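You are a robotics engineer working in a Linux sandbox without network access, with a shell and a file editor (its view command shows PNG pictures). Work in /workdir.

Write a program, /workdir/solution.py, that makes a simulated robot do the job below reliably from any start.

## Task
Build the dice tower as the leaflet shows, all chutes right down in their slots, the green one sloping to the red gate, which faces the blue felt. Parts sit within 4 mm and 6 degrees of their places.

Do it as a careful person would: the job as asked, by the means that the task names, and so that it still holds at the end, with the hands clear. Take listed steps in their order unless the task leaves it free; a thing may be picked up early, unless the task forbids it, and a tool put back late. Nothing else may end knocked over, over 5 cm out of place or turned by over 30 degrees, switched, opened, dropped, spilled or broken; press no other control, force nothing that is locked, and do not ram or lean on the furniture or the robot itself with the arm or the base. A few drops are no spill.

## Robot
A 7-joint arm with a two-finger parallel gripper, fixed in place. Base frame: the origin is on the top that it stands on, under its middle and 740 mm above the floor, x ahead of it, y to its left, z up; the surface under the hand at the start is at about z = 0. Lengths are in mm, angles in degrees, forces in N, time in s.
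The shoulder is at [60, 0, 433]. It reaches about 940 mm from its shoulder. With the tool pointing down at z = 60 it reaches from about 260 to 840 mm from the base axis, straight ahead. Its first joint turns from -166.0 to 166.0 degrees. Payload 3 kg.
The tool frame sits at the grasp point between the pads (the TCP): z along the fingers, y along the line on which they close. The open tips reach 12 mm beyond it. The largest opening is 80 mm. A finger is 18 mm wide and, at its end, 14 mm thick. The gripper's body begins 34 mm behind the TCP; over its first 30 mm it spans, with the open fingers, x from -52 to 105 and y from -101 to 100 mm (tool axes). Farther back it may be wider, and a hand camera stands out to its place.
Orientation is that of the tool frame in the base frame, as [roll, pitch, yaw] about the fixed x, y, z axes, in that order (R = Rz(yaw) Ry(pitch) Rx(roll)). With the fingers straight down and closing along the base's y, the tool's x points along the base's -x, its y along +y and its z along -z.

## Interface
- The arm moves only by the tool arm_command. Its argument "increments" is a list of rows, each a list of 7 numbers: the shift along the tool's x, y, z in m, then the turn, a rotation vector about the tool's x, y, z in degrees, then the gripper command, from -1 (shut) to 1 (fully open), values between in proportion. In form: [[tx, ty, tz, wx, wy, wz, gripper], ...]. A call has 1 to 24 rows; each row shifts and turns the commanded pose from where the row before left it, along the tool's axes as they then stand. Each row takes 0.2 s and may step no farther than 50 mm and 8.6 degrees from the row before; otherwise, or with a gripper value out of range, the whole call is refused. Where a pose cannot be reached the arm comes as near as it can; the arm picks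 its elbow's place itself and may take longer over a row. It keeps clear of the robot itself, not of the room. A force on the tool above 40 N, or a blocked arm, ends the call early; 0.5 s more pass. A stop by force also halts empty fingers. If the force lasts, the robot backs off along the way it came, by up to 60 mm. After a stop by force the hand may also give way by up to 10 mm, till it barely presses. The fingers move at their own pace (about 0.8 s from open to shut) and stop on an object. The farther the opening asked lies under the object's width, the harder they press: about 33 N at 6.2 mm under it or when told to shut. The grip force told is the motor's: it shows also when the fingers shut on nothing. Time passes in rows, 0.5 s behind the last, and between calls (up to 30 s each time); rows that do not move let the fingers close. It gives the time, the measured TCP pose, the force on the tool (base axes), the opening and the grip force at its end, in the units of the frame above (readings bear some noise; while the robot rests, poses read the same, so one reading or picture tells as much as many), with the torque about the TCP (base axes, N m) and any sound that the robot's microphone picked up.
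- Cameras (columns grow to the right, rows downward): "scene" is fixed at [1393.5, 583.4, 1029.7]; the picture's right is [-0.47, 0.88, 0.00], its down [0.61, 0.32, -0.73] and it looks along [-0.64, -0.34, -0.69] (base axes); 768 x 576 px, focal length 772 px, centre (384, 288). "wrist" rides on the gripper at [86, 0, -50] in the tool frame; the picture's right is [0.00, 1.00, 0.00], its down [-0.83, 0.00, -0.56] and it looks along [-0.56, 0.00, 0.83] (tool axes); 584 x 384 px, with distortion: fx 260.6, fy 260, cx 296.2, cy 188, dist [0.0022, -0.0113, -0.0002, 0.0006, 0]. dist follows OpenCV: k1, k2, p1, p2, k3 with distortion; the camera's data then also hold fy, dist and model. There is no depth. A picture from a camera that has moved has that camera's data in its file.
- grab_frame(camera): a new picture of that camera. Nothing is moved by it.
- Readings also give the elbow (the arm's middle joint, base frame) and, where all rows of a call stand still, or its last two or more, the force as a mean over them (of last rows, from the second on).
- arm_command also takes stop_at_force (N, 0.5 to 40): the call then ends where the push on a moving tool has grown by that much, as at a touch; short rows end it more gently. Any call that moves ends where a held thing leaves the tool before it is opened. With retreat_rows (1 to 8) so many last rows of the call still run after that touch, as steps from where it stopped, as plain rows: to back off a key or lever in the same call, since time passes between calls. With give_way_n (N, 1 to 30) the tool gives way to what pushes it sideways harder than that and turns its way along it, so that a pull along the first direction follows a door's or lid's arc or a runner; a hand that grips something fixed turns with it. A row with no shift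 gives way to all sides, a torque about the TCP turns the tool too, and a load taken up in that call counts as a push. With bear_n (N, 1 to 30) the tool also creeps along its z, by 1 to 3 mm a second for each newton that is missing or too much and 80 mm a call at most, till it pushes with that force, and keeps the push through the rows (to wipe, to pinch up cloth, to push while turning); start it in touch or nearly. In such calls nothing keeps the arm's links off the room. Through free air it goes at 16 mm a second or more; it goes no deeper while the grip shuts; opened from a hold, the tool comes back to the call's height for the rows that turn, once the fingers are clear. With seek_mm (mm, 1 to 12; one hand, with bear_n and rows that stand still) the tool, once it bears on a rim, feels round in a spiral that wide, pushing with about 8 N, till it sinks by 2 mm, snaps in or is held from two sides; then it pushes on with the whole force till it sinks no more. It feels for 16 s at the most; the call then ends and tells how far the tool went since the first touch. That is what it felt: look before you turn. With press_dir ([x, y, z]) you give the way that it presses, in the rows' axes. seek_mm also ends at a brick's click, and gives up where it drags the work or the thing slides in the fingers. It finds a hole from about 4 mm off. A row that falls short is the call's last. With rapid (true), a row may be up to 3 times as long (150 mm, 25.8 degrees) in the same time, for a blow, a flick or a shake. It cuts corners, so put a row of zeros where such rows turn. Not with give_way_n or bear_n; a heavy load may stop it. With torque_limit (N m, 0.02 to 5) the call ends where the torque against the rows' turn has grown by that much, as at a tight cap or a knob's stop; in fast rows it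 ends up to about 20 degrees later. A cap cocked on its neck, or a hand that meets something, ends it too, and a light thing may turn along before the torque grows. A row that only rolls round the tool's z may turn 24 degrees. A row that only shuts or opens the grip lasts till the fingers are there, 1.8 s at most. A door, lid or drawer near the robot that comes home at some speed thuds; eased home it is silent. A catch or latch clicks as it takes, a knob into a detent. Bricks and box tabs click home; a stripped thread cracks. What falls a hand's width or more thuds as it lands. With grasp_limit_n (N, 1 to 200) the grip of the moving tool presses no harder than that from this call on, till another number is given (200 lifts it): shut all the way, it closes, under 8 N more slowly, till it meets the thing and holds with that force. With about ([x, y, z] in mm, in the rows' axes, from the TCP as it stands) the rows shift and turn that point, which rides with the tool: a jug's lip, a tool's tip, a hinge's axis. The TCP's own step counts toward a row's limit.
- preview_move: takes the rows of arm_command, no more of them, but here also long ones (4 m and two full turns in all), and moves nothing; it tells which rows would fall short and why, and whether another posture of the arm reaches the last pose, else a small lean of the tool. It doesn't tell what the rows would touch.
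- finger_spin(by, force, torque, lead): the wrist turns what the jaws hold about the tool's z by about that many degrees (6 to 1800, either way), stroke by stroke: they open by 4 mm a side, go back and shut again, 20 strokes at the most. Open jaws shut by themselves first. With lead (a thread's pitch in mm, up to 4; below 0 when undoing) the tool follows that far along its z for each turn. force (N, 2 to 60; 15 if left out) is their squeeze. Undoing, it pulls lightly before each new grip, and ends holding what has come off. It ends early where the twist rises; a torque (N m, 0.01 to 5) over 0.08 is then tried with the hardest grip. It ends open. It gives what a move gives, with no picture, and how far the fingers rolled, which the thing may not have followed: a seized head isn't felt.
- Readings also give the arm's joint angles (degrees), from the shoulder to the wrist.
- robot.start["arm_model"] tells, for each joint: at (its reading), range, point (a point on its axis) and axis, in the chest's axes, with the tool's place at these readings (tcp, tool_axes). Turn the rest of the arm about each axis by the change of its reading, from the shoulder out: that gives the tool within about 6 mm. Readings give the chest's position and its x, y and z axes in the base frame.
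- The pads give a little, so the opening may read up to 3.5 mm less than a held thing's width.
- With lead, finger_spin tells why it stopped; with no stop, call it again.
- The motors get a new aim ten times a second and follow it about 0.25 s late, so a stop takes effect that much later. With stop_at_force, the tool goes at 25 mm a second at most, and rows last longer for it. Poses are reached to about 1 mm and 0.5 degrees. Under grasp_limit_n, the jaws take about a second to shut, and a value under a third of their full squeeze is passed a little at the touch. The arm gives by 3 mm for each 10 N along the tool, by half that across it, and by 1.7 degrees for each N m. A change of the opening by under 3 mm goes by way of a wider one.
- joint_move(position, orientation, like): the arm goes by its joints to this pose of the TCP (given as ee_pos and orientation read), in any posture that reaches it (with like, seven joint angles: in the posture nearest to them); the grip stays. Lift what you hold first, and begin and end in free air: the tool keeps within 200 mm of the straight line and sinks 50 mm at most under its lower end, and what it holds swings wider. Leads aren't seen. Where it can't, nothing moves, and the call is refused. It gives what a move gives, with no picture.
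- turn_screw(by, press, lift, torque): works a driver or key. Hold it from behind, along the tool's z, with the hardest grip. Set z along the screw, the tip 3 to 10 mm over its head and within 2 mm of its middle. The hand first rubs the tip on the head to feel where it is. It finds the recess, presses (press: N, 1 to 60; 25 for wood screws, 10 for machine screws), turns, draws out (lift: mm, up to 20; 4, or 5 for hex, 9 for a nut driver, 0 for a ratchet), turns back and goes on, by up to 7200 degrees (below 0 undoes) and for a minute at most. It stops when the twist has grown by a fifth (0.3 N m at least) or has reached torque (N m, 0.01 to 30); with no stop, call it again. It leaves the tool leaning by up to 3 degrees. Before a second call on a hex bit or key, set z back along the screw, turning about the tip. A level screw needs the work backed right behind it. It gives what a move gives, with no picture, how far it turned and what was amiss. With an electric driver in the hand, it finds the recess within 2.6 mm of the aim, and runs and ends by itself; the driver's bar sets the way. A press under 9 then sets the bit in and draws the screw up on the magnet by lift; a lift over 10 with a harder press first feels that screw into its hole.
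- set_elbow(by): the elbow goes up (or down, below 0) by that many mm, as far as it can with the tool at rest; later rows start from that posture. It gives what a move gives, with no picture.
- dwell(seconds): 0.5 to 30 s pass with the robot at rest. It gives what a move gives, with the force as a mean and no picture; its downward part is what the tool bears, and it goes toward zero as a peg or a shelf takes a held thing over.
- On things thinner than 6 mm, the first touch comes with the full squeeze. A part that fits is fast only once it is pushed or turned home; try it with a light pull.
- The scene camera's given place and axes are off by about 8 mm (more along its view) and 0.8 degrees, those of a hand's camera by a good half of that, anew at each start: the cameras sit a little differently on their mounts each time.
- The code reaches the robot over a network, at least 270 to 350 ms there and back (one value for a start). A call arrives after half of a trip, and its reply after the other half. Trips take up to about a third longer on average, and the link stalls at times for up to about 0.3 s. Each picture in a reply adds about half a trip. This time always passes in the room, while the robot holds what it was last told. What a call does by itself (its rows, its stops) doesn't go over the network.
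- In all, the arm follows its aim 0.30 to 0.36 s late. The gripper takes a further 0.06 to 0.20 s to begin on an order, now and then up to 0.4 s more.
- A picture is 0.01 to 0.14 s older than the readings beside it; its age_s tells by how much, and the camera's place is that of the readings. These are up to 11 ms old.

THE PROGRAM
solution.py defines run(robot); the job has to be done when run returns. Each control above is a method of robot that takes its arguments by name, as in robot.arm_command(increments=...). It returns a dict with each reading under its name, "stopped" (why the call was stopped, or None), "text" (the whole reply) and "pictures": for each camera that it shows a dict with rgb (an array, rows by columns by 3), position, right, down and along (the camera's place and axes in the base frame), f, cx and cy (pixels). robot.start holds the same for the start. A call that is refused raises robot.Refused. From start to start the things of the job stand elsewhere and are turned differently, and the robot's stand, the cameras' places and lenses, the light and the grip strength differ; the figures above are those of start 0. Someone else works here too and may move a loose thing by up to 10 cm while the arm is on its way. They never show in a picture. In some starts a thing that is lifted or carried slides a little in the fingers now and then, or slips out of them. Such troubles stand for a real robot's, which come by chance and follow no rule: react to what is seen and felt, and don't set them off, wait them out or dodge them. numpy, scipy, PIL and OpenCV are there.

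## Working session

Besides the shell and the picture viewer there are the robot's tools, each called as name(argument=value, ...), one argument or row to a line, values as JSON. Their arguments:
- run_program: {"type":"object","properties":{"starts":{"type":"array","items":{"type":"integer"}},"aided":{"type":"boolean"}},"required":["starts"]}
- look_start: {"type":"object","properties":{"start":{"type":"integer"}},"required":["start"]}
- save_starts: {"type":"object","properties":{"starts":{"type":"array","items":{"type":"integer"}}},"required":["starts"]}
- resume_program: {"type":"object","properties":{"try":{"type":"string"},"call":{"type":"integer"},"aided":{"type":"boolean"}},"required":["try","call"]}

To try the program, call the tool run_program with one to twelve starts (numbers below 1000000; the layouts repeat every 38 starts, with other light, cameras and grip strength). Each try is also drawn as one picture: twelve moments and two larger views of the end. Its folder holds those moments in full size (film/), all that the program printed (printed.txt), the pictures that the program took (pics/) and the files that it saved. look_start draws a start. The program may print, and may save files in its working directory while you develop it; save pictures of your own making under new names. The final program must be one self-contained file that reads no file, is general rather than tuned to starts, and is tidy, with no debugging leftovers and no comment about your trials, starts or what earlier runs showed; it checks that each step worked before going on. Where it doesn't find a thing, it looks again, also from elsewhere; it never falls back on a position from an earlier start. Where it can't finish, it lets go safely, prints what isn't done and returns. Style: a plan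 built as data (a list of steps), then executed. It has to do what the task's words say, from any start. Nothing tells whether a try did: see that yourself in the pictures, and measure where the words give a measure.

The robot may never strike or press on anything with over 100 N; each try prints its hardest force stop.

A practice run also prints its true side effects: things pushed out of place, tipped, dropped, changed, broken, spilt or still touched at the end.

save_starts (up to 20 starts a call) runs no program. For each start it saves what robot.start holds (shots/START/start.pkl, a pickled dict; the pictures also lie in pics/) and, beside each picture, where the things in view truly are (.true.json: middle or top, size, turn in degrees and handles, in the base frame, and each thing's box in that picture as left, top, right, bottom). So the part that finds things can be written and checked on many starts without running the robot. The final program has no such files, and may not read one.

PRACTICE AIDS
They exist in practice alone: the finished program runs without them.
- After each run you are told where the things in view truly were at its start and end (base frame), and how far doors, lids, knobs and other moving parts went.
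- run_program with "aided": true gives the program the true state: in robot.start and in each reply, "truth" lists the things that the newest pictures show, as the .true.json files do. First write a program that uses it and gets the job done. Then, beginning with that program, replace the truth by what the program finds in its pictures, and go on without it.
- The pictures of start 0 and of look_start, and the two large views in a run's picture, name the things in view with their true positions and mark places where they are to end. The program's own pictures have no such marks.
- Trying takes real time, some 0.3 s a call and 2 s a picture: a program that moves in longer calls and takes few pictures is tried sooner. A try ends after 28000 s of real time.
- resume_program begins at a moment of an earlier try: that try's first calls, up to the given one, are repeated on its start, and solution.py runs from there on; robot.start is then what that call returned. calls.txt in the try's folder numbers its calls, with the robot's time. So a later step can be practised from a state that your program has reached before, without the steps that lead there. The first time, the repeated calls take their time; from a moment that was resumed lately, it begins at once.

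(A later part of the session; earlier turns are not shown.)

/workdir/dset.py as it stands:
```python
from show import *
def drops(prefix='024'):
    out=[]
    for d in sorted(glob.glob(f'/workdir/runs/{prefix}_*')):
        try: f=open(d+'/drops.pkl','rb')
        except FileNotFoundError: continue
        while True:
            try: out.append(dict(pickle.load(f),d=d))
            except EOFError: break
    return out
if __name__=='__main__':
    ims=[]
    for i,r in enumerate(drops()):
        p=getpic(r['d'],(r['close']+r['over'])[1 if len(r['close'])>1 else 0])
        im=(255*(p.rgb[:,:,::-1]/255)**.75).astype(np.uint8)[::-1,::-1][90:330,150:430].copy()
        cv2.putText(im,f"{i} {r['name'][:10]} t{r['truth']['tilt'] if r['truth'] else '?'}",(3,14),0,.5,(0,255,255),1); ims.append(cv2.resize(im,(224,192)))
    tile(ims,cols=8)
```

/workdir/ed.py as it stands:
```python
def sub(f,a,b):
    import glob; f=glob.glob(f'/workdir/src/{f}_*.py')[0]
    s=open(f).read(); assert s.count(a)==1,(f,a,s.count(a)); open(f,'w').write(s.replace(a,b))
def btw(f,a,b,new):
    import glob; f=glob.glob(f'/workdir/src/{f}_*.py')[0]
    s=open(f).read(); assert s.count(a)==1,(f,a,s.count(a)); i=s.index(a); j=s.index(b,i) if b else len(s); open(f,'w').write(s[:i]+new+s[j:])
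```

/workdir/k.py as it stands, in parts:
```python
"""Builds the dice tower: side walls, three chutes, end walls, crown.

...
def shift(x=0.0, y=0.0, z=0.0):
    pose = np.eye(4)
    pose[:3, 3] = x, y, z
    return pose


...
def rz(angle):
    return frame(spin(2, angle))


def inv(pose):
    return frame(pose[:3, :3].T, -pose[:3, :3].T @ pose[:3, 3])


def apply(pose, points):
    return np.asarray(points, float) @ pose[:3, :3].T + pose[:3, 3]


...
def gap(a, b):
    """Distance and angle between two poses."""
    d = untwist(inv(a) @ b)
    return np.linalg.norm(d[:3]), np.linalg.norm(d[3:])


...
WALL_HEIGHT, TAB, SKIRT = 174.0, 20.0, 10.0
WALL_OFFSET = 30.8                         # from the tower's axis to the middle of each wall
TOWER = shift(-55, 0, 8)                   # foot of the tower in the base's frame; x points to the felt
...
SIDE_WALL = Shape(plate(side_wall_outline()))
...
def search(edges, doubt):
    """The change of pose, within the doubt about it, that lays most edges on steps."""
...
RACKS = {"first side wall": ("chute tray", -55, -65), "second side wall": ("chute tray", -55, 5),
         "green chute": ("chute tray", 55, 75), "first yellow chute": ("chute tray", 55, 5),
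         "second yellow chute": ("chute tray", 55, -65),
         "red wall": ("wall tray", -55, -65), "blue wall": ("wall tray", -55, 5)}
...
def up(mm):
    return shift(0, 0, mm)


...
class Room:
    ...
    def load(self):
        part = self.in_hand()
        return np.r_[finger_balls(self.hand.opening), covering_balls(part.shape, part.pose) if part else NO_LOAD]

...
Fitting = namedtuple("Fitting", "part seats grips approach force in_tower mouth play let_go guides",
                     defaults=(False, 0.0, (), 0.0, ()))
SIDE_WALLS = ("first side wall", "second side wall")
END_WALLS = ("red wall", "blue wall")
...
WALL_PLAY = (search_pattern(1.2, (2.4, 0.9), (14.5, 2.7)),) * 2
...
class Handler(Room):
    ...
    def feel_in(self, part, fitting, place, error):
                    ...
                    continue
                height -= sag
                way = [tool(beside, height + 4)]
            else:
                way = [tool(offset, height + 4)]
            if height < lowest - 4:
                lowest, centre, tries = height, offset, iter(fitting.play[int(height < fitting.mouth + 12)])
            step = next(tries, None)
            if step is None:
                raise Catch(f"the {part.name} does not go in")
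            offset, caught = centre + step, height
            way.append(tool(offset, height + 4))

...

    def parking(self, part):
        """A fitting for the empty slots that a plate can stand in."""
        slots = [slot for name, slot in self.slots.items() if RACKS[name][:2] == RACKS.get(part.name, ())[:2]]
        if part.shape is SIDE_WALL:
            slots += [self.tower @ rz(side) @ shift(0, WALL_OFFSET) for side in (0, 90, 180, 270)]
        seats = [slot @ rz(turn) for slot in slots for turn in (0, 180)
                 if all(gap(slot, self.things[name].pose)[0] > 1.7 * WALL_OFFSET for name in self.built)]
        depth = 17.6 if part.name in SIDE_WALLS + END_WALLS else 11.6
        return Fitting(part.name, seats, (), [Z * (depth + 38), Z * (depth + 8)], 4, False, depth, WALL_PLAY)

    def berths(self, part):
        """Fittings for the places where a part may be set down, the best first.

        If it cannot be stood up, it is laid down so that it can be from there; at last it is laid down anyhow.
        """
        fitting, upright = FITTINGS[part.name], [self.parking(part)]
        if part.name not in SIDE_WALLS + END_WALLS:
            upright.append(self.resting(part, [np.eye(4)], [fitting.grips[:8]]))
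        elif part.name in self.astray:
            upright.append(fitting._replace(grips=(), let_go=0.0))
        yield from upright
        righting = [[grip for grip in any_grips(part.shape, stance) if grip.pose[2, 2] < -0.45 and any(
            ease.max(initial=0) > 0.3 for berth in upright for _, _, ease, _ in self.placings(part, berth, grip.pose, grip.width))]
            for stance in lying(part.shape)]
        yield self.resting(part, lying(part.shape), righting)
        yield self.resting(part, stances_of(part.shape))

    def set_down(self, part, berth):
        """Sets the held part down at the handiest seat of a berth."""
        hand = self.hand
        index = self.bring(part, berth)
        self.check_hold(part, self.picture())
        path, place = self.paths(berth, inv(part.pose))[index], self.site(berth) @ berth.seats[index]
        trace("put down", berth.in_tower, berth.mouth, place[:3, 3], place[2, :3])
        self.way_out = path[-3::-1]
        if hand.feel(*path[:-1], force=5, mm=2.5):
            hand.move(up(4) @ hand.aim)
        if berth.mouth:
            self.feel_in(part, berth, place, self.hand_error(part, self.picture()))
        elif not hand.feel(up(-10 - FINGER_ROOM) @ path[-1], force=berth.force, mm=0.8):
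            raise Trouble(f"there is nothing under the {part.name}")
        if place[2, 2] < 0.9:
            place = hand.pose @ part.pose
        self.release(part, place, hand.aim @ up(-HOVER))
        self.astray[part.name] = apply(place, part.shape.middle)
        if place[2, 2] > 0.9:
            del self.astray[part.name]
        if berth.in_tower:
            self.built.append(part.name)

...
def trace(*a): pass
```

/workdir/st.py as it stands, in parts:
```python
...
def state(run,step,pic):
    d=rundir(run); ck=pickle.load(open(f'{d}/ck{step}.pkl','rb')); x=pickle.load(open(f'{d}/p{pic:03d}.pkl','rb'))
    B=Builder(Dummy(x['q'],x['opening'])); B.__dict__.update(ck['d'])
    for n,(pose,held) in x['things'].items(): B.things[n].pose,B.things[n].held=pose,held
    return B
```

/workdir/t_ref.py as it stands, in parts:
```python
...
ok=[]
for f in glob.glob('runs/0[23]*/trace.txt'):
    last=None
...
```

```bash
cd /workdir && python3 - <<'EOF'
import glob,re,pickle,numpy as np
from k import *
for f in sorted(glob.glob('runs/0[23]*/trace.txt')):
    L=open(f).read().splitlines(); step=0
    for i,l in enumerate(L):
        m=re.search(r'==== step (\d+)',l)
        if m: step=int(m[1]); title=l
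        if 'put down' in l and 'side wall' in title and '17.6' in l:
            p=np.array(re.search(r'17.60 \[([^\]]*)\]',l)[1].split(),float)
            ck=pickle.load(open(f.replace('trace.txt',f'ck{step}.pkl'),'rb'))
            T=ck['things']['base']['pose']@TOWER
            feels=[]
            for x in L[i+1:]:
                if 'put down' in x or '====' in x or ' grip ' in x: break
                if '] feel' in x: feels.append(x.split(']')[2].split()[0])
            print(f,step,apply(inv(T),p).round(),len(feels),feels[-1:])
EOF
```

```text
runs/025_start71/trace.txt 4 [378.  -6.   0.] 2 ['-0.65']
runs/027_start103/trace.txt 4 [31. -0. -0.] 1 ['0.43']
runs/027_start106/trace.txt 4 [-31.   0.   0.] 1 ['0.97']
runs/027_start110/trace.txt 3 [-31.  -0.   0.] 16 ['-2.07']
runs/031_start107/trace.txt 4 [-67. 290.   0.] 1 ['-0.42']
runs/033_start120/trace.txt 3 [ -0. -31.  -0.] 1 ['0.16']
runs/033_start121/trace.txt 4 [  0. -31.   0.] 1 ['-1.09']
runs/033_start122/trace.txt 3 [-31.  -0.   0.] 1 ['-0.91']
runs/034_start134/trace.txt 3 [-100.  305.    0.] 1 ['-1.63']
```

```bash
cd /workdir && python3 - <<'EOF'
from ed import sub,btw
btw('i','    def parking(self, part):','    def berths(self, part):','''    def parkings(self, part):
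        """Fittings for the empty slots that a plate can stand in: those of its rack, for a side wall also the base's."""
        rack = [slot for name, slot in self.slots.items() if RACKS[name][:2] == RACKS.get(part.name, ())[:2]]
        groups = [(rack, 17.6 if part.name in SIDE_WALLS + END_WALLS else 11.6)]
        if part.shape is SIDE_WALL:
            groups += [([self.tower @ rz(side) @ shift(0, WALL_OFFSET) for side in sides], TAB) for sides in ((0, 180), (90, 270))]
        for slots, depth in groups:
            seats = [slot @ rz(turn) for slot in slots for turn in (0, 180)
                     if all(gap(slot, self.things[name].pose)[0] > 10 for name in self.built)]
            yield Fitting(part.name, seats, (), [Z * (depth + 38), Z * (depth + 8)], 4, False, depth, WALL_PLAY)

''')
sub('i','[self.parking(part)]','list(self.parkings(part))')
sub('i','''            if step is None:
''','''            if step is None:
                part.pose = part.pose @ up(max(0, fitting.mouth - height))
''')
EOF
grep -n "class Sil" -A75 src/e_*.py; cat t_st.py
```

```text
"""offline rescue from a recorded state: run:step:pic"""
from rsim import *
import glob
def load(spec):
    run,step,pic=spec.split(':'); d=glob.glob(f'/workdir/runs/{run}*')[0]; n=int(re.findall(r'start(\d+)',d)[0])%38
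    ck=pickle.load(open(f'{d}/ck{step}.pkl','rb')); x=pickle.load(open(f'{d}/p{int(pic)+1:03d}.pkl','rb'))
    R_=Fake2(n); R_.q=x['q']; R_.start=dict(R_.start); R_.thick=5; R_.infeel=False; R_.walls=[]
    B=Sim2(R_); R_.B=B; B.hand.note(R_.reply()); B.hand.aim=B.hand.pose
    B.__dict__.update(ck['d']); name=PLAN[int(step)].arguments[0]
    if name in B.racked: B.slots[name]=ck['things'][name]['pose']; B.racked.discard(name)
    for m,(pose,held) in x['things'].items(): B.things[m].pose=pose
    return B,name,B.things[name].pose
if __name__=='__main__':
  for spec in sys.argv[1:]:
    B,name,pose=load(spec); attempt(spec,B,name,pose)
```

```bash
cd /workdir && grep -n "def seek\|^class \|def silhouette" src/*; sed -n '/^class Outline/,/^def silhouette/p;/^class Silh/,/^def silhouette/p' src/*.py | head -120; cat rsim.py | head -70
```

```text
src/d_kit.py:12:class Shape:
src/e_vision.py:26:class Picture:
src/e_vision.py:126:class Sign:
src/e_vision.py:177:    def seek(self, pictures, around, radius, stances):
src/e_vision.py:232:def silhouette(shape, colour):
src/e_vision.py:248:class Thing:
src/f_hand.py:4:class Trouble(Exception):
src/f_hand.py:8:class Refusal(Trouble):
src/f_hand.py:12:class OutOfReach(Trouble):
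src/f_hand.py:16:class Catch(Trouble):
src/f_hand.py:20:class Hand:
src/g_room.py:56:class Room:
src/g_room.py:306:    def seek_in(self, part, pictures, around, radius, enough):
src/g_room.py:347:    def seek(self, part, last_seen):
src/i_handle.py:5:class Handler(Room):
src/j_build.py:13:class Builder(Handler):
"""offline rescue: rsim.py real|flat indices"""
import sim,k
from sim import *
from dset import drops
import re
class Fake2(Fake):
    def arm_command(s,increments,**kw):
        p=tool_pose(s.q); part=s.B.in_hand()
        for r in increments:
            p=p@twist(np.r_[np.array(r[:3])*1000,r[3:6]]); s.q=track([s.q],p,20)[0][0]; s.w=max((r[6]+1)*40,s.thick); s.chk(s.q[None])
            if part and kw.get('stop_at_force') and (p[:3,:3]@r[:3])[2]<0:
                pts=apply(p@part.pose,part.shape.points)
                if pts[:,2].min()<s.B.ground(pts.mean(0))-.3 and not s.infeel: return dict(s.reply(),stopped='force')
        return s.reply()
class Sim2(Sim):
    def seek(s,part,last):
        part.pose=s.true if part.pose is None else part.pose
        c=apply(part.pose,part.shape.middle); n=0
        for t,e,d in CLOSE_VIEWS:
            with contextlib.suppress(OutOfReach): s.look(c,outward(c,*t),e,d); n+=1
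        if n<2: raise Trouble('views')
        return []
    def take(s,part,grip,*a):
        s.hand.robot.thick=grip.width; s.hand.robot.infeel=False; return super().take(part,grip,*a)
    def drag(s,part):
        s.hand.robot.thick=0; f=s.hand.feel; s.hand.feel=lambda *a,**kw: (s.hand.move(up(20)@a[0]),True)[1]
        try: super().drag(part)
        finally: del s.hand.feel
    def feel_in(s,*a):
        s.hand.robot.infeel=True; super().feel_in(*a); s.hand.robot.infeel=False
ORDER=list(FITTINGS)
def prepare(n,name):
    R_=Fake2(n); B=setup(n,Sim2,R_); R_.B=B; R_.thick=5; R_.infeel=False
    B.hand.hop(np.r_[heading(B.tower[:3,3]-SHOULDER),RAISED])
    B.make_room(CHUTES)
    for o in ORDER[:ORDER.index(name)+1]:
        if o in B.racked: B.racked.remove(o); B.slots[o]=B.things[o].pose
        if o!=name: B.things[o].pose=B.tower@FITTINGS[o].seats[0]; B.built.append(o)
    B.things[name].pose=None
    return B
def attempt(tag,B,name,pose):
    t0=time.time(); B.true=pose; B.astray[name]=pose[:3,3]; notes.clear(); c=apply(pose,SHAPES[name].middle)
    for _ in range(2):
        try: B.install(name); out='ok'; break
        except Trouble as e:
            out='!! '+str(e)
            if 'stood up' not in out: break
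    txt=' '.join(((f'G(w{a[3]:.0f} {a[4]:.2f})' if a[3] else '-') if a[0]=='grip' else f'DRAG{np.linalg.norm(a[2][:2]):.0f}/{a[3]}' if a[0]=='drag' else 'TOWER' if a[1] else 'RACK' if a[2] else 'UPRIGHT' if a[4][2]>.9 else 'LYING') for a in notes)
    print(tag,name[:13],c.round(),'r%.0f'%np.hypot(*c[:2]),'z:',pose[2,:3].round(2).tolist(),out,txt,'%.0fs'%(time.time()-t0),flush=True)
k.trace=lambda *a: notes.append(a) if a[0] in('grip','put down','drag') else None
if __name__=='__main__':
  if sys.argv[1]=='real':
    D=drops(); F=pickle.load(open('fallen.pkl','rb'))
    for i in map(int,sys.argv[2:]):
        if i not in F: continue
        r=D[i]; n=int(re.findall(r'start(\d+)',r['d'])[0])%38; B=prepare(n,r['name']); pose=F[i]
        if not B.is_clear(apply(pose,SHAPES[r['name']].points)+1.5*Z,r['name']): print(i,'collides'); continue
        attempt(f'{i} L{n}',B,r['name'],pose)
  else:
    for i in map(int,sys.argv[2:]):
        rng=np.random.default_rng(i); n=i%38; name=ORDER[i%8]; B=prepare(n,name); sh=SHAPES[name]
        a=(B.slots.get(name) if name!='crown' else L[n]['crown'])[:3,3]; b=B.tower[:3,3]
        for _ in range(999):
            spot=(a+(b-a)*rng.uniform()+rng.normal(0,60,3))*[1,1,0]
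            st=rng.choice(lying(sh)+([DOWN,np.eye(4)] if sh is CROWN else []))
            half=np.abs(st[:3,:3])@sh.half
            pose=shift(*spot[:2],B.ground(spot)+half[2])@rz(rng.uniform(0,360))@st@shift(*-sh.middle)
            P=apply(pose,sh.points)
            if B.is_clear(P+.7*Z,name) and box_clearance(np.pad(P,((0,0),(0,1)))[None],STAND)[0]>0 and apply(inv(B.table_frame()),P)[:,1].min()>-170: break
        attempt(f'{i} L{n}',B,name,pose)
```

```bash
cd /workdir && sed -n 20,246p src/e_*.py
```

```text
    colour = colour[colour[:, 0] > np.percentile(colour[:, 0], 30)]
    warm, levels = colour[:, 1] - colour[:, 2], np.arange(0, 0.8, 0.02)
    votes = (np.abs(warm[:, None] - levels) < 0.06).mean(0) * (levels + 0.1) ** 2 * (levels > np.percentile(warm, 5) + 0.2)
    return np.median(colour[np.abs(warm - levels[votes.argmax()]) < 0.1], 0)


class Picture:
    """A picture with its camera. `tool` is the tool's pose, for pictures from the wrist."""

    def __init__(self, data, correction, q, opening, on_wrist, white=None):
        self.rgb = np.asarray(data["rgb"], np.float32)
        axes = Rotation.from_matrix(np.array([data["right"], data["down"], data["along"]]).T).as_matrix()
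        self.given = frame(axes, data["position"])
        self.correction, self.q, self.opening = correction, q, opening
        self.tool = self.given @ inv(MOUNT) if on_wrist else None
        self.focal = np.array([data["f"], data.get("fy", data["f"])])
        self.centre = np.array([data["cx"], data["cy"]]) - 0.5
        self.lens = data.get("dist", np.zeros(5))
        self.white = table_colour(self.rgb) if white is None else white
        self.free = self.unobstructed()
        self.maps = None

    @property
    def pose(self):
        return self.given @ self.correction

    def project(self, points):
        local = (points - self.pose[:3, 3]) @ self.pose[:3, :3]
        x, y = (np.clip(local[..., i] / np.maximum(local[..., 2], 1), -2, 2) for i in (0, 1))
        k1, k2, p1, p2, k3 = self.lens
        r2 = np.minimum(x * x + y * y, 2.5)
        scale = 1 + r2 * (k1 + r2 * (k2 + r2 * k3))
        bent = np.stack([x * scale + 2 * p1 * x * y + p2 * (r2 + 2 * x * x),
                         y * scale + p1 * (r2 + 2 * y * y) + 2 * p2 * x * y], -1)
        return np.where(local[..., 2:] > 1, bent * self.focal + self.centre, -99)

    def unobstructed(self):
        """1 where the picture shows the room, 0 on the robot and along the border."""
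        free = np.zeros(self.rgb.shape[:2], np.uint8)
        free[3:-3, 3:-3] = 1
        if self.tool is not None:
            for side, sections in itertools.product((-1, 1), (((10, -1, 15), (-11, -1, 15)),
                                                               ((-9, 4, 16), (-27, 10, 28), (-45, 10, 28)))):
                corners = [(x, side * (self.opening / 2 + y), z) for z, *ys in sections for y in ys for x in (-11, 11)]
                hull = cv2.convexHull(self.project(apply(self.tool, corners)).round().astype(np.int32))
                cv2.fillConvexPoly(free, hull, 0)
            return free
        links = chain(np.array([self.q]))
        balls = np.vstack([place_balls(link, own)[0] for link, own in zip(links, BALLS)]
                          + [place_balls(links.tool, finger_balls(self.opening))[0]]
                          + [(*SHOULDER[:2], z, 80) for z in range(150, 500, 70)])
        depths = np.maximum((balls[:, :3] - self.pose[:3, 3]) @ self.pose[:3, 2], 50)
        for at, radius in zip(self.project(balls[:, :3]), (balls[:, 3] + 18) * self.focal[0] / depths):
            cv2.circle(free, tuple(int(v) for v in at), int(radius), 0, -1)
        return free

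    def block(self, points):
        """Leaves the area that some points span out of all searches."""
        local = apply(inv(self.pose), points)
        ahead = points[local[:, 2] > np.abs(local[:, :2]).max(1) / 2]
        if len(ahead) > 2:
            cv2.fillConvexPoly(self.free, cv2.convexHull(self.project(ahead).astype(np.int32)), 0)

    def index(self, pixels):
        height, width = self.free.shape
        return (np.clip(pixels[..., 1] + 0.5, 0, height - 1).astype(int),
                np.clip(pixels[..., 0] + 0.5, 0, width - 1).astype(int))

    def colours(self):
        """How well each pixel fits each name in COLOURS, judged against the table's wood."""
        if self.maps is None:
            light, red, blue = np.moveaxis(log_colour(self.rgb) - self.white + [0, 0.16, -0.25], 2, 0)
            neutral = 1 - ramp(np.abs(red - blue), 0.2, 0.32)
            maps = {"blue": ramp(blue - red, 0.3, 0.5), "green": ramp(np.minimum(-red, 0.1 - blue), 0.1, 0.25),
                    "yellow": ramp(-blue, 0.45, 0.65) * ramp(red, -0.1, 0.05) * (1 - ramp(red, 0.4, 0.55)),
                    "red": ramp(red + 0.4 * blue, 0.3, 0.5)}
            neutral = neutral * (1 - maps["green"])
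            maps["wood"] = ramp(red - blue, 0.16, 0.3) * (1 - maps["yellow"]) * (1 - maps["red"])
            maps["brown"] = maps["wood"] * ramp(red, 0.17, 0.24)
            maps["table"] = maps["wood"] - maps["brown"]
            maps["sand"] = ramp(-red, -0.135, -0.105) * ramp(red, 0, 0.04) * ramp(-blue, 0.03, 0.1) * (1 - maps["yellow"])
            around = cv2.blur(light, (25, 25))
            maps["grey"] = neutral * (1 - ramp(light, -0.25, 0.05))
            maps["white"] = neutral * ramp(light, -0.35, 0.05)
            maps["stone"] = neutral * np.maximum(ramp(light, -0.3, 0), ramp(light - around, 0.05, 0.25))
            maps["dark"] = ramp(cv2.blur(light, (11, 11)) - light, 0.02, 0.2)
            maps["ground"] = np.maximum(maps["wood"], maps["grey"] * ramp(blue - red, 0.02, 0.08))
            self.maps = np.stack([maps[name] for name in COLOURS]).astype(np.float32)
        return self.maps


# ------------------------------------------------------------- finding things by their colours

COLOURS = ("blue", "green", "yellow", "red", "wood", "brown", "table", "sand", "grey", "white", "stone", "dark", "ground")


def grid(xs, ys, zs):
    return np.array(list(itertools.product(*(np.atleast_1d(v) for v in (xs, ys, zs)))), float)


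def border(x, y, z, count=5):
    """Points round a rectangle of given half sizes."""
    share = np.linspace(-0.85, 0.85, count)
    return np.r_[grid(share * x, (-y, y), z), grid((-x, x), share * y, z)]


class Sign:
    """How a thing looks: groups of (colour, weight, points). A weight below 0 speaks against it there.

    The very first point, with its colour, is the key that picks the places worth trying.
    """

    def __init__(self, *groups, turns=360):
        self.turns = turns
        self.points = np.concatenate([points for _, _, points in groups])
        self.colours = np.concatenate([[COLOURS.index(name)] * len(points) for name, _, points in groups])
        self.weights = np.concatenate([[weight / len(points)] * len(points) for _, weight, points in groups])

    def match(self, poses, pictures):
        """How well the pictures agree with each pose, 0 to 1; what none of them shows counts for little."""
        out = []
        for some in np.array_split(poses, 1 + len(poses) // 2000):
            points = self.points @ some[:, :3, :3].transpose(0, 2, 1) + some[:, None, :3, 3]
            total, seen = 0.0, 0.0
            for picture in pictures:
                at = picture.index(picture.project(points))
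                value = picture.colours()[(self.colours, *at)]
                total = total + np.where(self.weights < 0, 1 - value, value) * picture.free[at]
                seen = seen + picture.free[at]
            agreement = np.where(seen > 0, total / np.maximum(seen, 1), np.where(self.weights < 0, 0.6, 0.3))
            out.append(agreement @ np.abs(self.weights) / np.abs(self.weights).sum())
        return np.concatenate(out)

    def clues(self, pictures, around, radius, step, heights):
        """Points on a grid round a place, and for each picture how strongly it shows the key colour there."""
        offsets = np.arange(-radius, radius + 1, step)
        cells = grid(around[0] + offsets, around[1] + offsets, heights)
        maps = [cv2.dilate(picture.colours()[self.colours[0]], np.ones((5, 5))) * picture.free for picture in pictures]
        return cells, np.array([shown[picture.index(picture.project(cells))] for shown, picture in zip(maps, pictures)])

    def spot(self, pictures, around, radius, levels=(0.0,), step=10.0):
        """The upright pose within a radius of a place that fits the pictures best, and how well."""
        cells, strength = self.clues(pictures, around, radius, step, levels[0] + self.points[0, 2])
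        cells = cells[strength.max(0) > 0.5]
        if not len(cells):
            return None, 0.0
        turns = spin(2, np.arange(0, self.turns, 7.5))
        poses = frame(turns, cells[::1 + len(cells) // 1500, None] - turns @ self.points[0]).reshape(-1, 4, 4)
        rng = np.random.default_rng(0)
        for spread in (0.6, 0.35, 0.2, 0.1):
            best = poses[np.argsort(-self.match(poses, pictures))[:40]]
            poses = np.repeat(best, 25, 0) @ twist(rng.normal(0, spread, (25 * len(best), 6)) * [step, step, 0, 0, 0, 7.5])
            poses[:, 2, 3] = rng.choice(levels, len(poses))
            poses = np.r_[best, poses]
        quality = self.match(poses, pictures)
        return poses[quality.argmax()], quality.max()

    def seek(self, pictures, around, radius, stances):
        """Like spot, for a thing that may lie in any way; the stances are the likeliest."""
        cells, strength = self.clues(pictures, around, radius, 8.0, (4, 18, 32, 50, 75, 100))
        votes = (strength > 0.5).sum(0)
        if not votes.any():
            return None, 0.0
        rng, count = np.random.default_rng(0), 40000
        cells = np.concatenate([rng.choice(cells[votes >= min(least, votes.max())], count // 2) for least in (1, 2)])
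        body = self.points[self.weights > 0]
        lean = rng.normal(0, 1, (count, 6)) * rng.choice((4, 12, 90), (count, 1)) * [0, 0, 0, 1, 1, 0]
        poses = frame(spin(2, rng.uniform(0, 360, count)), cells) @ twist(lean) @ rng.choice(stances, count)
        poses = poses @ frame(np.eye(3), -rng.choice(body, count))
        for spread in 7 * 0.8 ** np.arange(12):
            lowest = (poses[:, 2, :3] @ body.T).min(1) + poses[:, 2, 3]
            poses[:, 2, 3] += np.clip(lowest, 2, 40) - lowest
            quality = self.match(poses, pictures)
            best = poses[np.argsort(-quality)[:int(20 + 25 * spread)]]
            moves = twist(rng.normal(0, spread, (20 * len(best), 6)) * rng.choice((0.2, 1), (20 * len(best), 6)))
            poses = np.r_[best, np.repeat(best, 20, 0) @ shift(*body.mean(0)) @ moves @ shift(*-body.mean(0))]
        return best[0], quality.max()


def span(half, count):
    return np.linspace(-half, half, count)


def on_board(xs, heights):
    return apply(BOARD, grid(xs, 0, heights))


SIGNS = {
    "leaflet": Sign(("blue", 1, on_board((130, 102, 158), (68, 46, 90))),
                    ("white", 2, np.r_[on_board(span(200, 9), (6, 297)), on_board((-203, 203), span(135, 7) + 153)]),
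                    ("white", 1, on_board(span(180, 6), span(110, 4) + 153)),
                    ("yellow", 0.3, on_board(55 + span(8, 2), 68 + span(10, 2))),
                    ("white", -2, np.r_[on_board(span(200, 7), 322), on_board((-224, 224), span(135, 6) + 153)]),
                    ("wood", 1, grid(span(200, 9), -108, 0))),
    "base": Sign(("blue", 3, grid((45, 1, 23, 67, 89), (0, -34, -17, 17, 34), 10)),
                 ("brown", 2, np.r_[border(42, 45, 28), grid(span(15, 2), span(15, 2), 28)] + TOWER[:3, 3] * X),
                 ("wood", 1, np.r_[grid(45 + span(50, 6), (-48, 48), 28), grid(103, span(40, 4), 28)]),
                 ("dark", 1, np.r_[grid(span(15, 4), (-31, 31), 27), grid((-31, 31), span(20, 4), 27)] - 55 * X),
                 ("table", 1.5, border(116, 61, 14, 7))),
    "chute tray": Sign(("green", 1.5, grid((55, 27, 41, 69, 83), 75, (58, 48, 68))),
                       ("yellow", 2, grid(55 + span(30, 5), (5, -65), (30, 42))),
                       ("wood", 1, grid(55 + span(22, 3), (40, -30), 20)),
                       ("grey", 1.5, border(108, 113, 8)), ("wood", 1.5, border(136, 141, 4))),
    "wall tray": Sign(("red", 2, grid((-55, -81, -29), -65, (100, 80, 155, 175))),
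                      ("blue", 1.5, grid(-55 + span(26, 4), 5, (100, 155, 165, 175))),
                      ("grey", 1.5, border(108, 113, 8)), ("wood", 1.5, border(136, 141, 4))),
    "crown": Sign(("stone", 3, np.r_[grid(33.5, 0, 27), border(33.5, 33.5, 27, 7), grid((-33, 33), (-33, 33), 29)]),
                  ("stone", -1.5, grid(span(13, 3), span(13, 3), 16)),
                  ("stone", -2, border(51, 51, 16)), ("ground", 1, border(58, 58, 8)), turns=90),
}


def silhouette(shape, colour):
    """The sign of a part seen from any side: its colour within its outline, and none of that just outside."""
    if shape is CROWN:
        return Sign((colour, 2, np.r_[border(36, 36, 5), border(33, 33, 16), border(33, 33, 26, 3)]),
                    (colour, -1, np.r_[border(52, 52, 15), grid(span(10, 2), span(10, 2), 15)]))
    edge = np.flatnonzero(shape.points[:, 1] > 2)
    edge = edge[::len(edge) // 36]
    rim, out = shape.points[edge] * [1, 0, 1], shape.first_normal[edge]
    face = grid(span(shape.half[0] - 10, 3), 0, shape.middle[2] + span(shape.half[2] - 10, 5))
    inside, outside = np.r_[face, rim - 3 * out], rim + 3 * out
    return Sign((colour, 1, inside[shape.contains(inside)]), (colour, -1, outside[~shape.contains(outside)]))


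# ---------------------------------------------------------------- measuring things by their edges
```

```bash
cd /workdir && python3 dev.py; cp final_v12.py solution.py; export OMP_NUM_THREADS=1 OPENBLAS_NUM_THREADS=1; (timeout 500 python3 rsim.py flat 0 1 8 9 16 17 2 5 24 25 > o1.txt 2>&1 & timeout 500 python3 rsim.py flat 32 33 40 41 48 49 3 6 7 56 57 > o2.txt 2>&1; wait); cat o1.txt o2.txt | cut -c1-220
```

```text
0 L0 first side wa [432. 128.   2.] r450 z: [-0.0, -1.0, 0.0] ok G(w56 0.23) RACK G(w5 0.23) 4s
1 L1 second side w [531. 232.  30.] r579 z: [-0.0, 1.0, 0.0] ok - G(w56 0.28) RACK G(w5 0.44) 7s
8 L8 first side wa [477. 407.  30.] r627 z: [-0.0, 1.0, 0.0] ok - G(w56 0.27) RACK G(w5 0.60) 7s
9 L9 second side w [461. 255.   2.] r527 z: [-0.0, -1.0, 0.0] ok G(w56 0.29) RACK G(w5 0.10) 4s
16 L16 first side wa [399. 200.  30.] r446 z: [-0.0, 1.0, 0.0] ok G(w56 0.33) RACK G(w5 0.09) 7s
17 L17 second side w [ 310. -143.   28.] r341 z: [-0.0, 1.0, 0.0] ok G(w56 0.25) RACK G(w5 0.07) 8s
2 L2 green chute [392.  17.  22.] r392 z: [-0.0, 1.0, 0.0] ok - G(w74 0.29) UPRIGHT G(w5 0.42) 12s
5 L5 red wall [483. 168.  30.] r511 z: [-0.0, 1.0, 0.0] ok - - G(w66 0.31) LYING G(w66 0.25) RACK G(w5 0.55) 27s
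24 L24 first side wa [600. 115.  30.] r611 z: [-0.0, 1.0, 0.0] ok G(w56 0.40) RACK G(w5 0.38) 6s
25 L25 second side w [575. 302.  30.] r650 z: [-0.0, 1.0, 0.0] ok - G(w56 0.22) LYING - G(w56 0.21) RACK G(w5 0.42) 35s
32 L32 first side wa [504. 190.  30.] r538 z: [-0.0, -1.0, 0.0] ok G(w56 0.33) RACK G(w5 0.31) 6s
33 L33 second side w [482. 258.  30.] r547 z: [-0.0, -1.0, 0.0] ok G(w56 0.30) RACK G(w5 -0.02) 7s
40 L2 first side wa [467. -35.  22.] r469 z: [-0.0, 1.0, 0.0] ok G(w56 0.29) RACK G(w5 0.40) 5s
41 L3 second side w [ 286. -449.   30.] r532 z: [-0.0, -1.0, 0.0] ok G(w56 0.35) RACK G(w5 0.37) 9s
48 L10 first side wa [494. -32.   2.] r495 z: [-0.0, -1.0, 0.0] ok G(w56 0.25) RACK G(w5 0.30) 5s
49 L11 second side w [ 102. -422.   28.] r434 z: [-0.0, 1.0, 0.0] ok G(w56 0.28) RACK G(w5 0.55) 7s
3 L3 first yellow  [ 197. -431.   16.] r474 z: [-0.0, 1.0, 0.0] ok - G(w74 0.30) UPRIGHT G(w5 0.51) 8s
6 L6 blue wall [149. 450.  28.] r474 z: [-0.0, 1.0, 0.0] ok G(w66 0.33) RACK G(w5 0.58) 9s
7 L7 crown [ 314. -196.   41.] r370 z: [-0.0, 0.0, -1.0] ok - - G(w11 0.37) LYING - G(w11 0.35) UPRIGHT G(w11 0.59) 35s
56 L18 first side wa [595. 226.  30.] r637 z: [-0.0, -1.0, 0.0] ok G(w56 0.36) RACK G(w5 0.14) 5s
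57 L19 second side w [567. -12.   2.] r567 z: [-0.0, -1.0, 0.0] ok G(w56 0.30) RACK G(w5 0.07) 6s
```

```bash
cd /workdir && python3 final.py && cp solution.py final_v13.py && rm -rf src_v13 && cp -r src src_v13 && python3 dev.py; cat rep.py
```

```text
2242 lines; longest 131
"""rep.py run-prefix: one block per start"""
import sys,glob,re,numpy as np
for d in sorted(glob.glob(f'/workdir/runs/{sys.argv[1]}*'),key=lambda d:int(re.findall(r'start(\d+)',d)[0])):
    s=int(re.findall(r'start(\d+)',d)[0]); out=[]; feels=0; t=''
    for l in open(d+'/trace.txt'):
        l=l.rstrip()
        if '====' in l:
            if feels>1: out.append(f'hops{feels}')
            feels=0; t=l.split(' t ')[1]; out.append('|'+l.split()[3])
        elif '] feel' in l: feels+=1
        elif 'TRUTH' in l:
            e=np.array(re.findall(r'err\(tool\) \[(.*?)\]',l)[0].split(),float); tl=re.findall(r'tilt (\S+) est (\S+)',l)[0]
            if np.abs(e).max()>2.4 or abs(float(tl[0])-float(tl[1]))>1.2: out.append(f'SLIDE{l.split()[0]}{e.round(1).tolist()} tilt {tl[0]}/{tl[1]}')
        elif 'TROUBLE' in l or 'SOUND' in l or 'NOTE' in l or ('STOP' in l and 'force on the tool changed' not in l): out.append(l[:150])
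        elif 'slide base' in l: out.append('shift')
        elif 'spot' in l and float(l.split()[-1])<(.7 if 'leaflet' in l else .8): out.append(l)
    if feels>1: out.append(f'hops{feels}')
    print(s,f'(L{s%38})',' '.join(out),'t',t,'::',open(d+'/printed.txt').read().strip()[:300])
```

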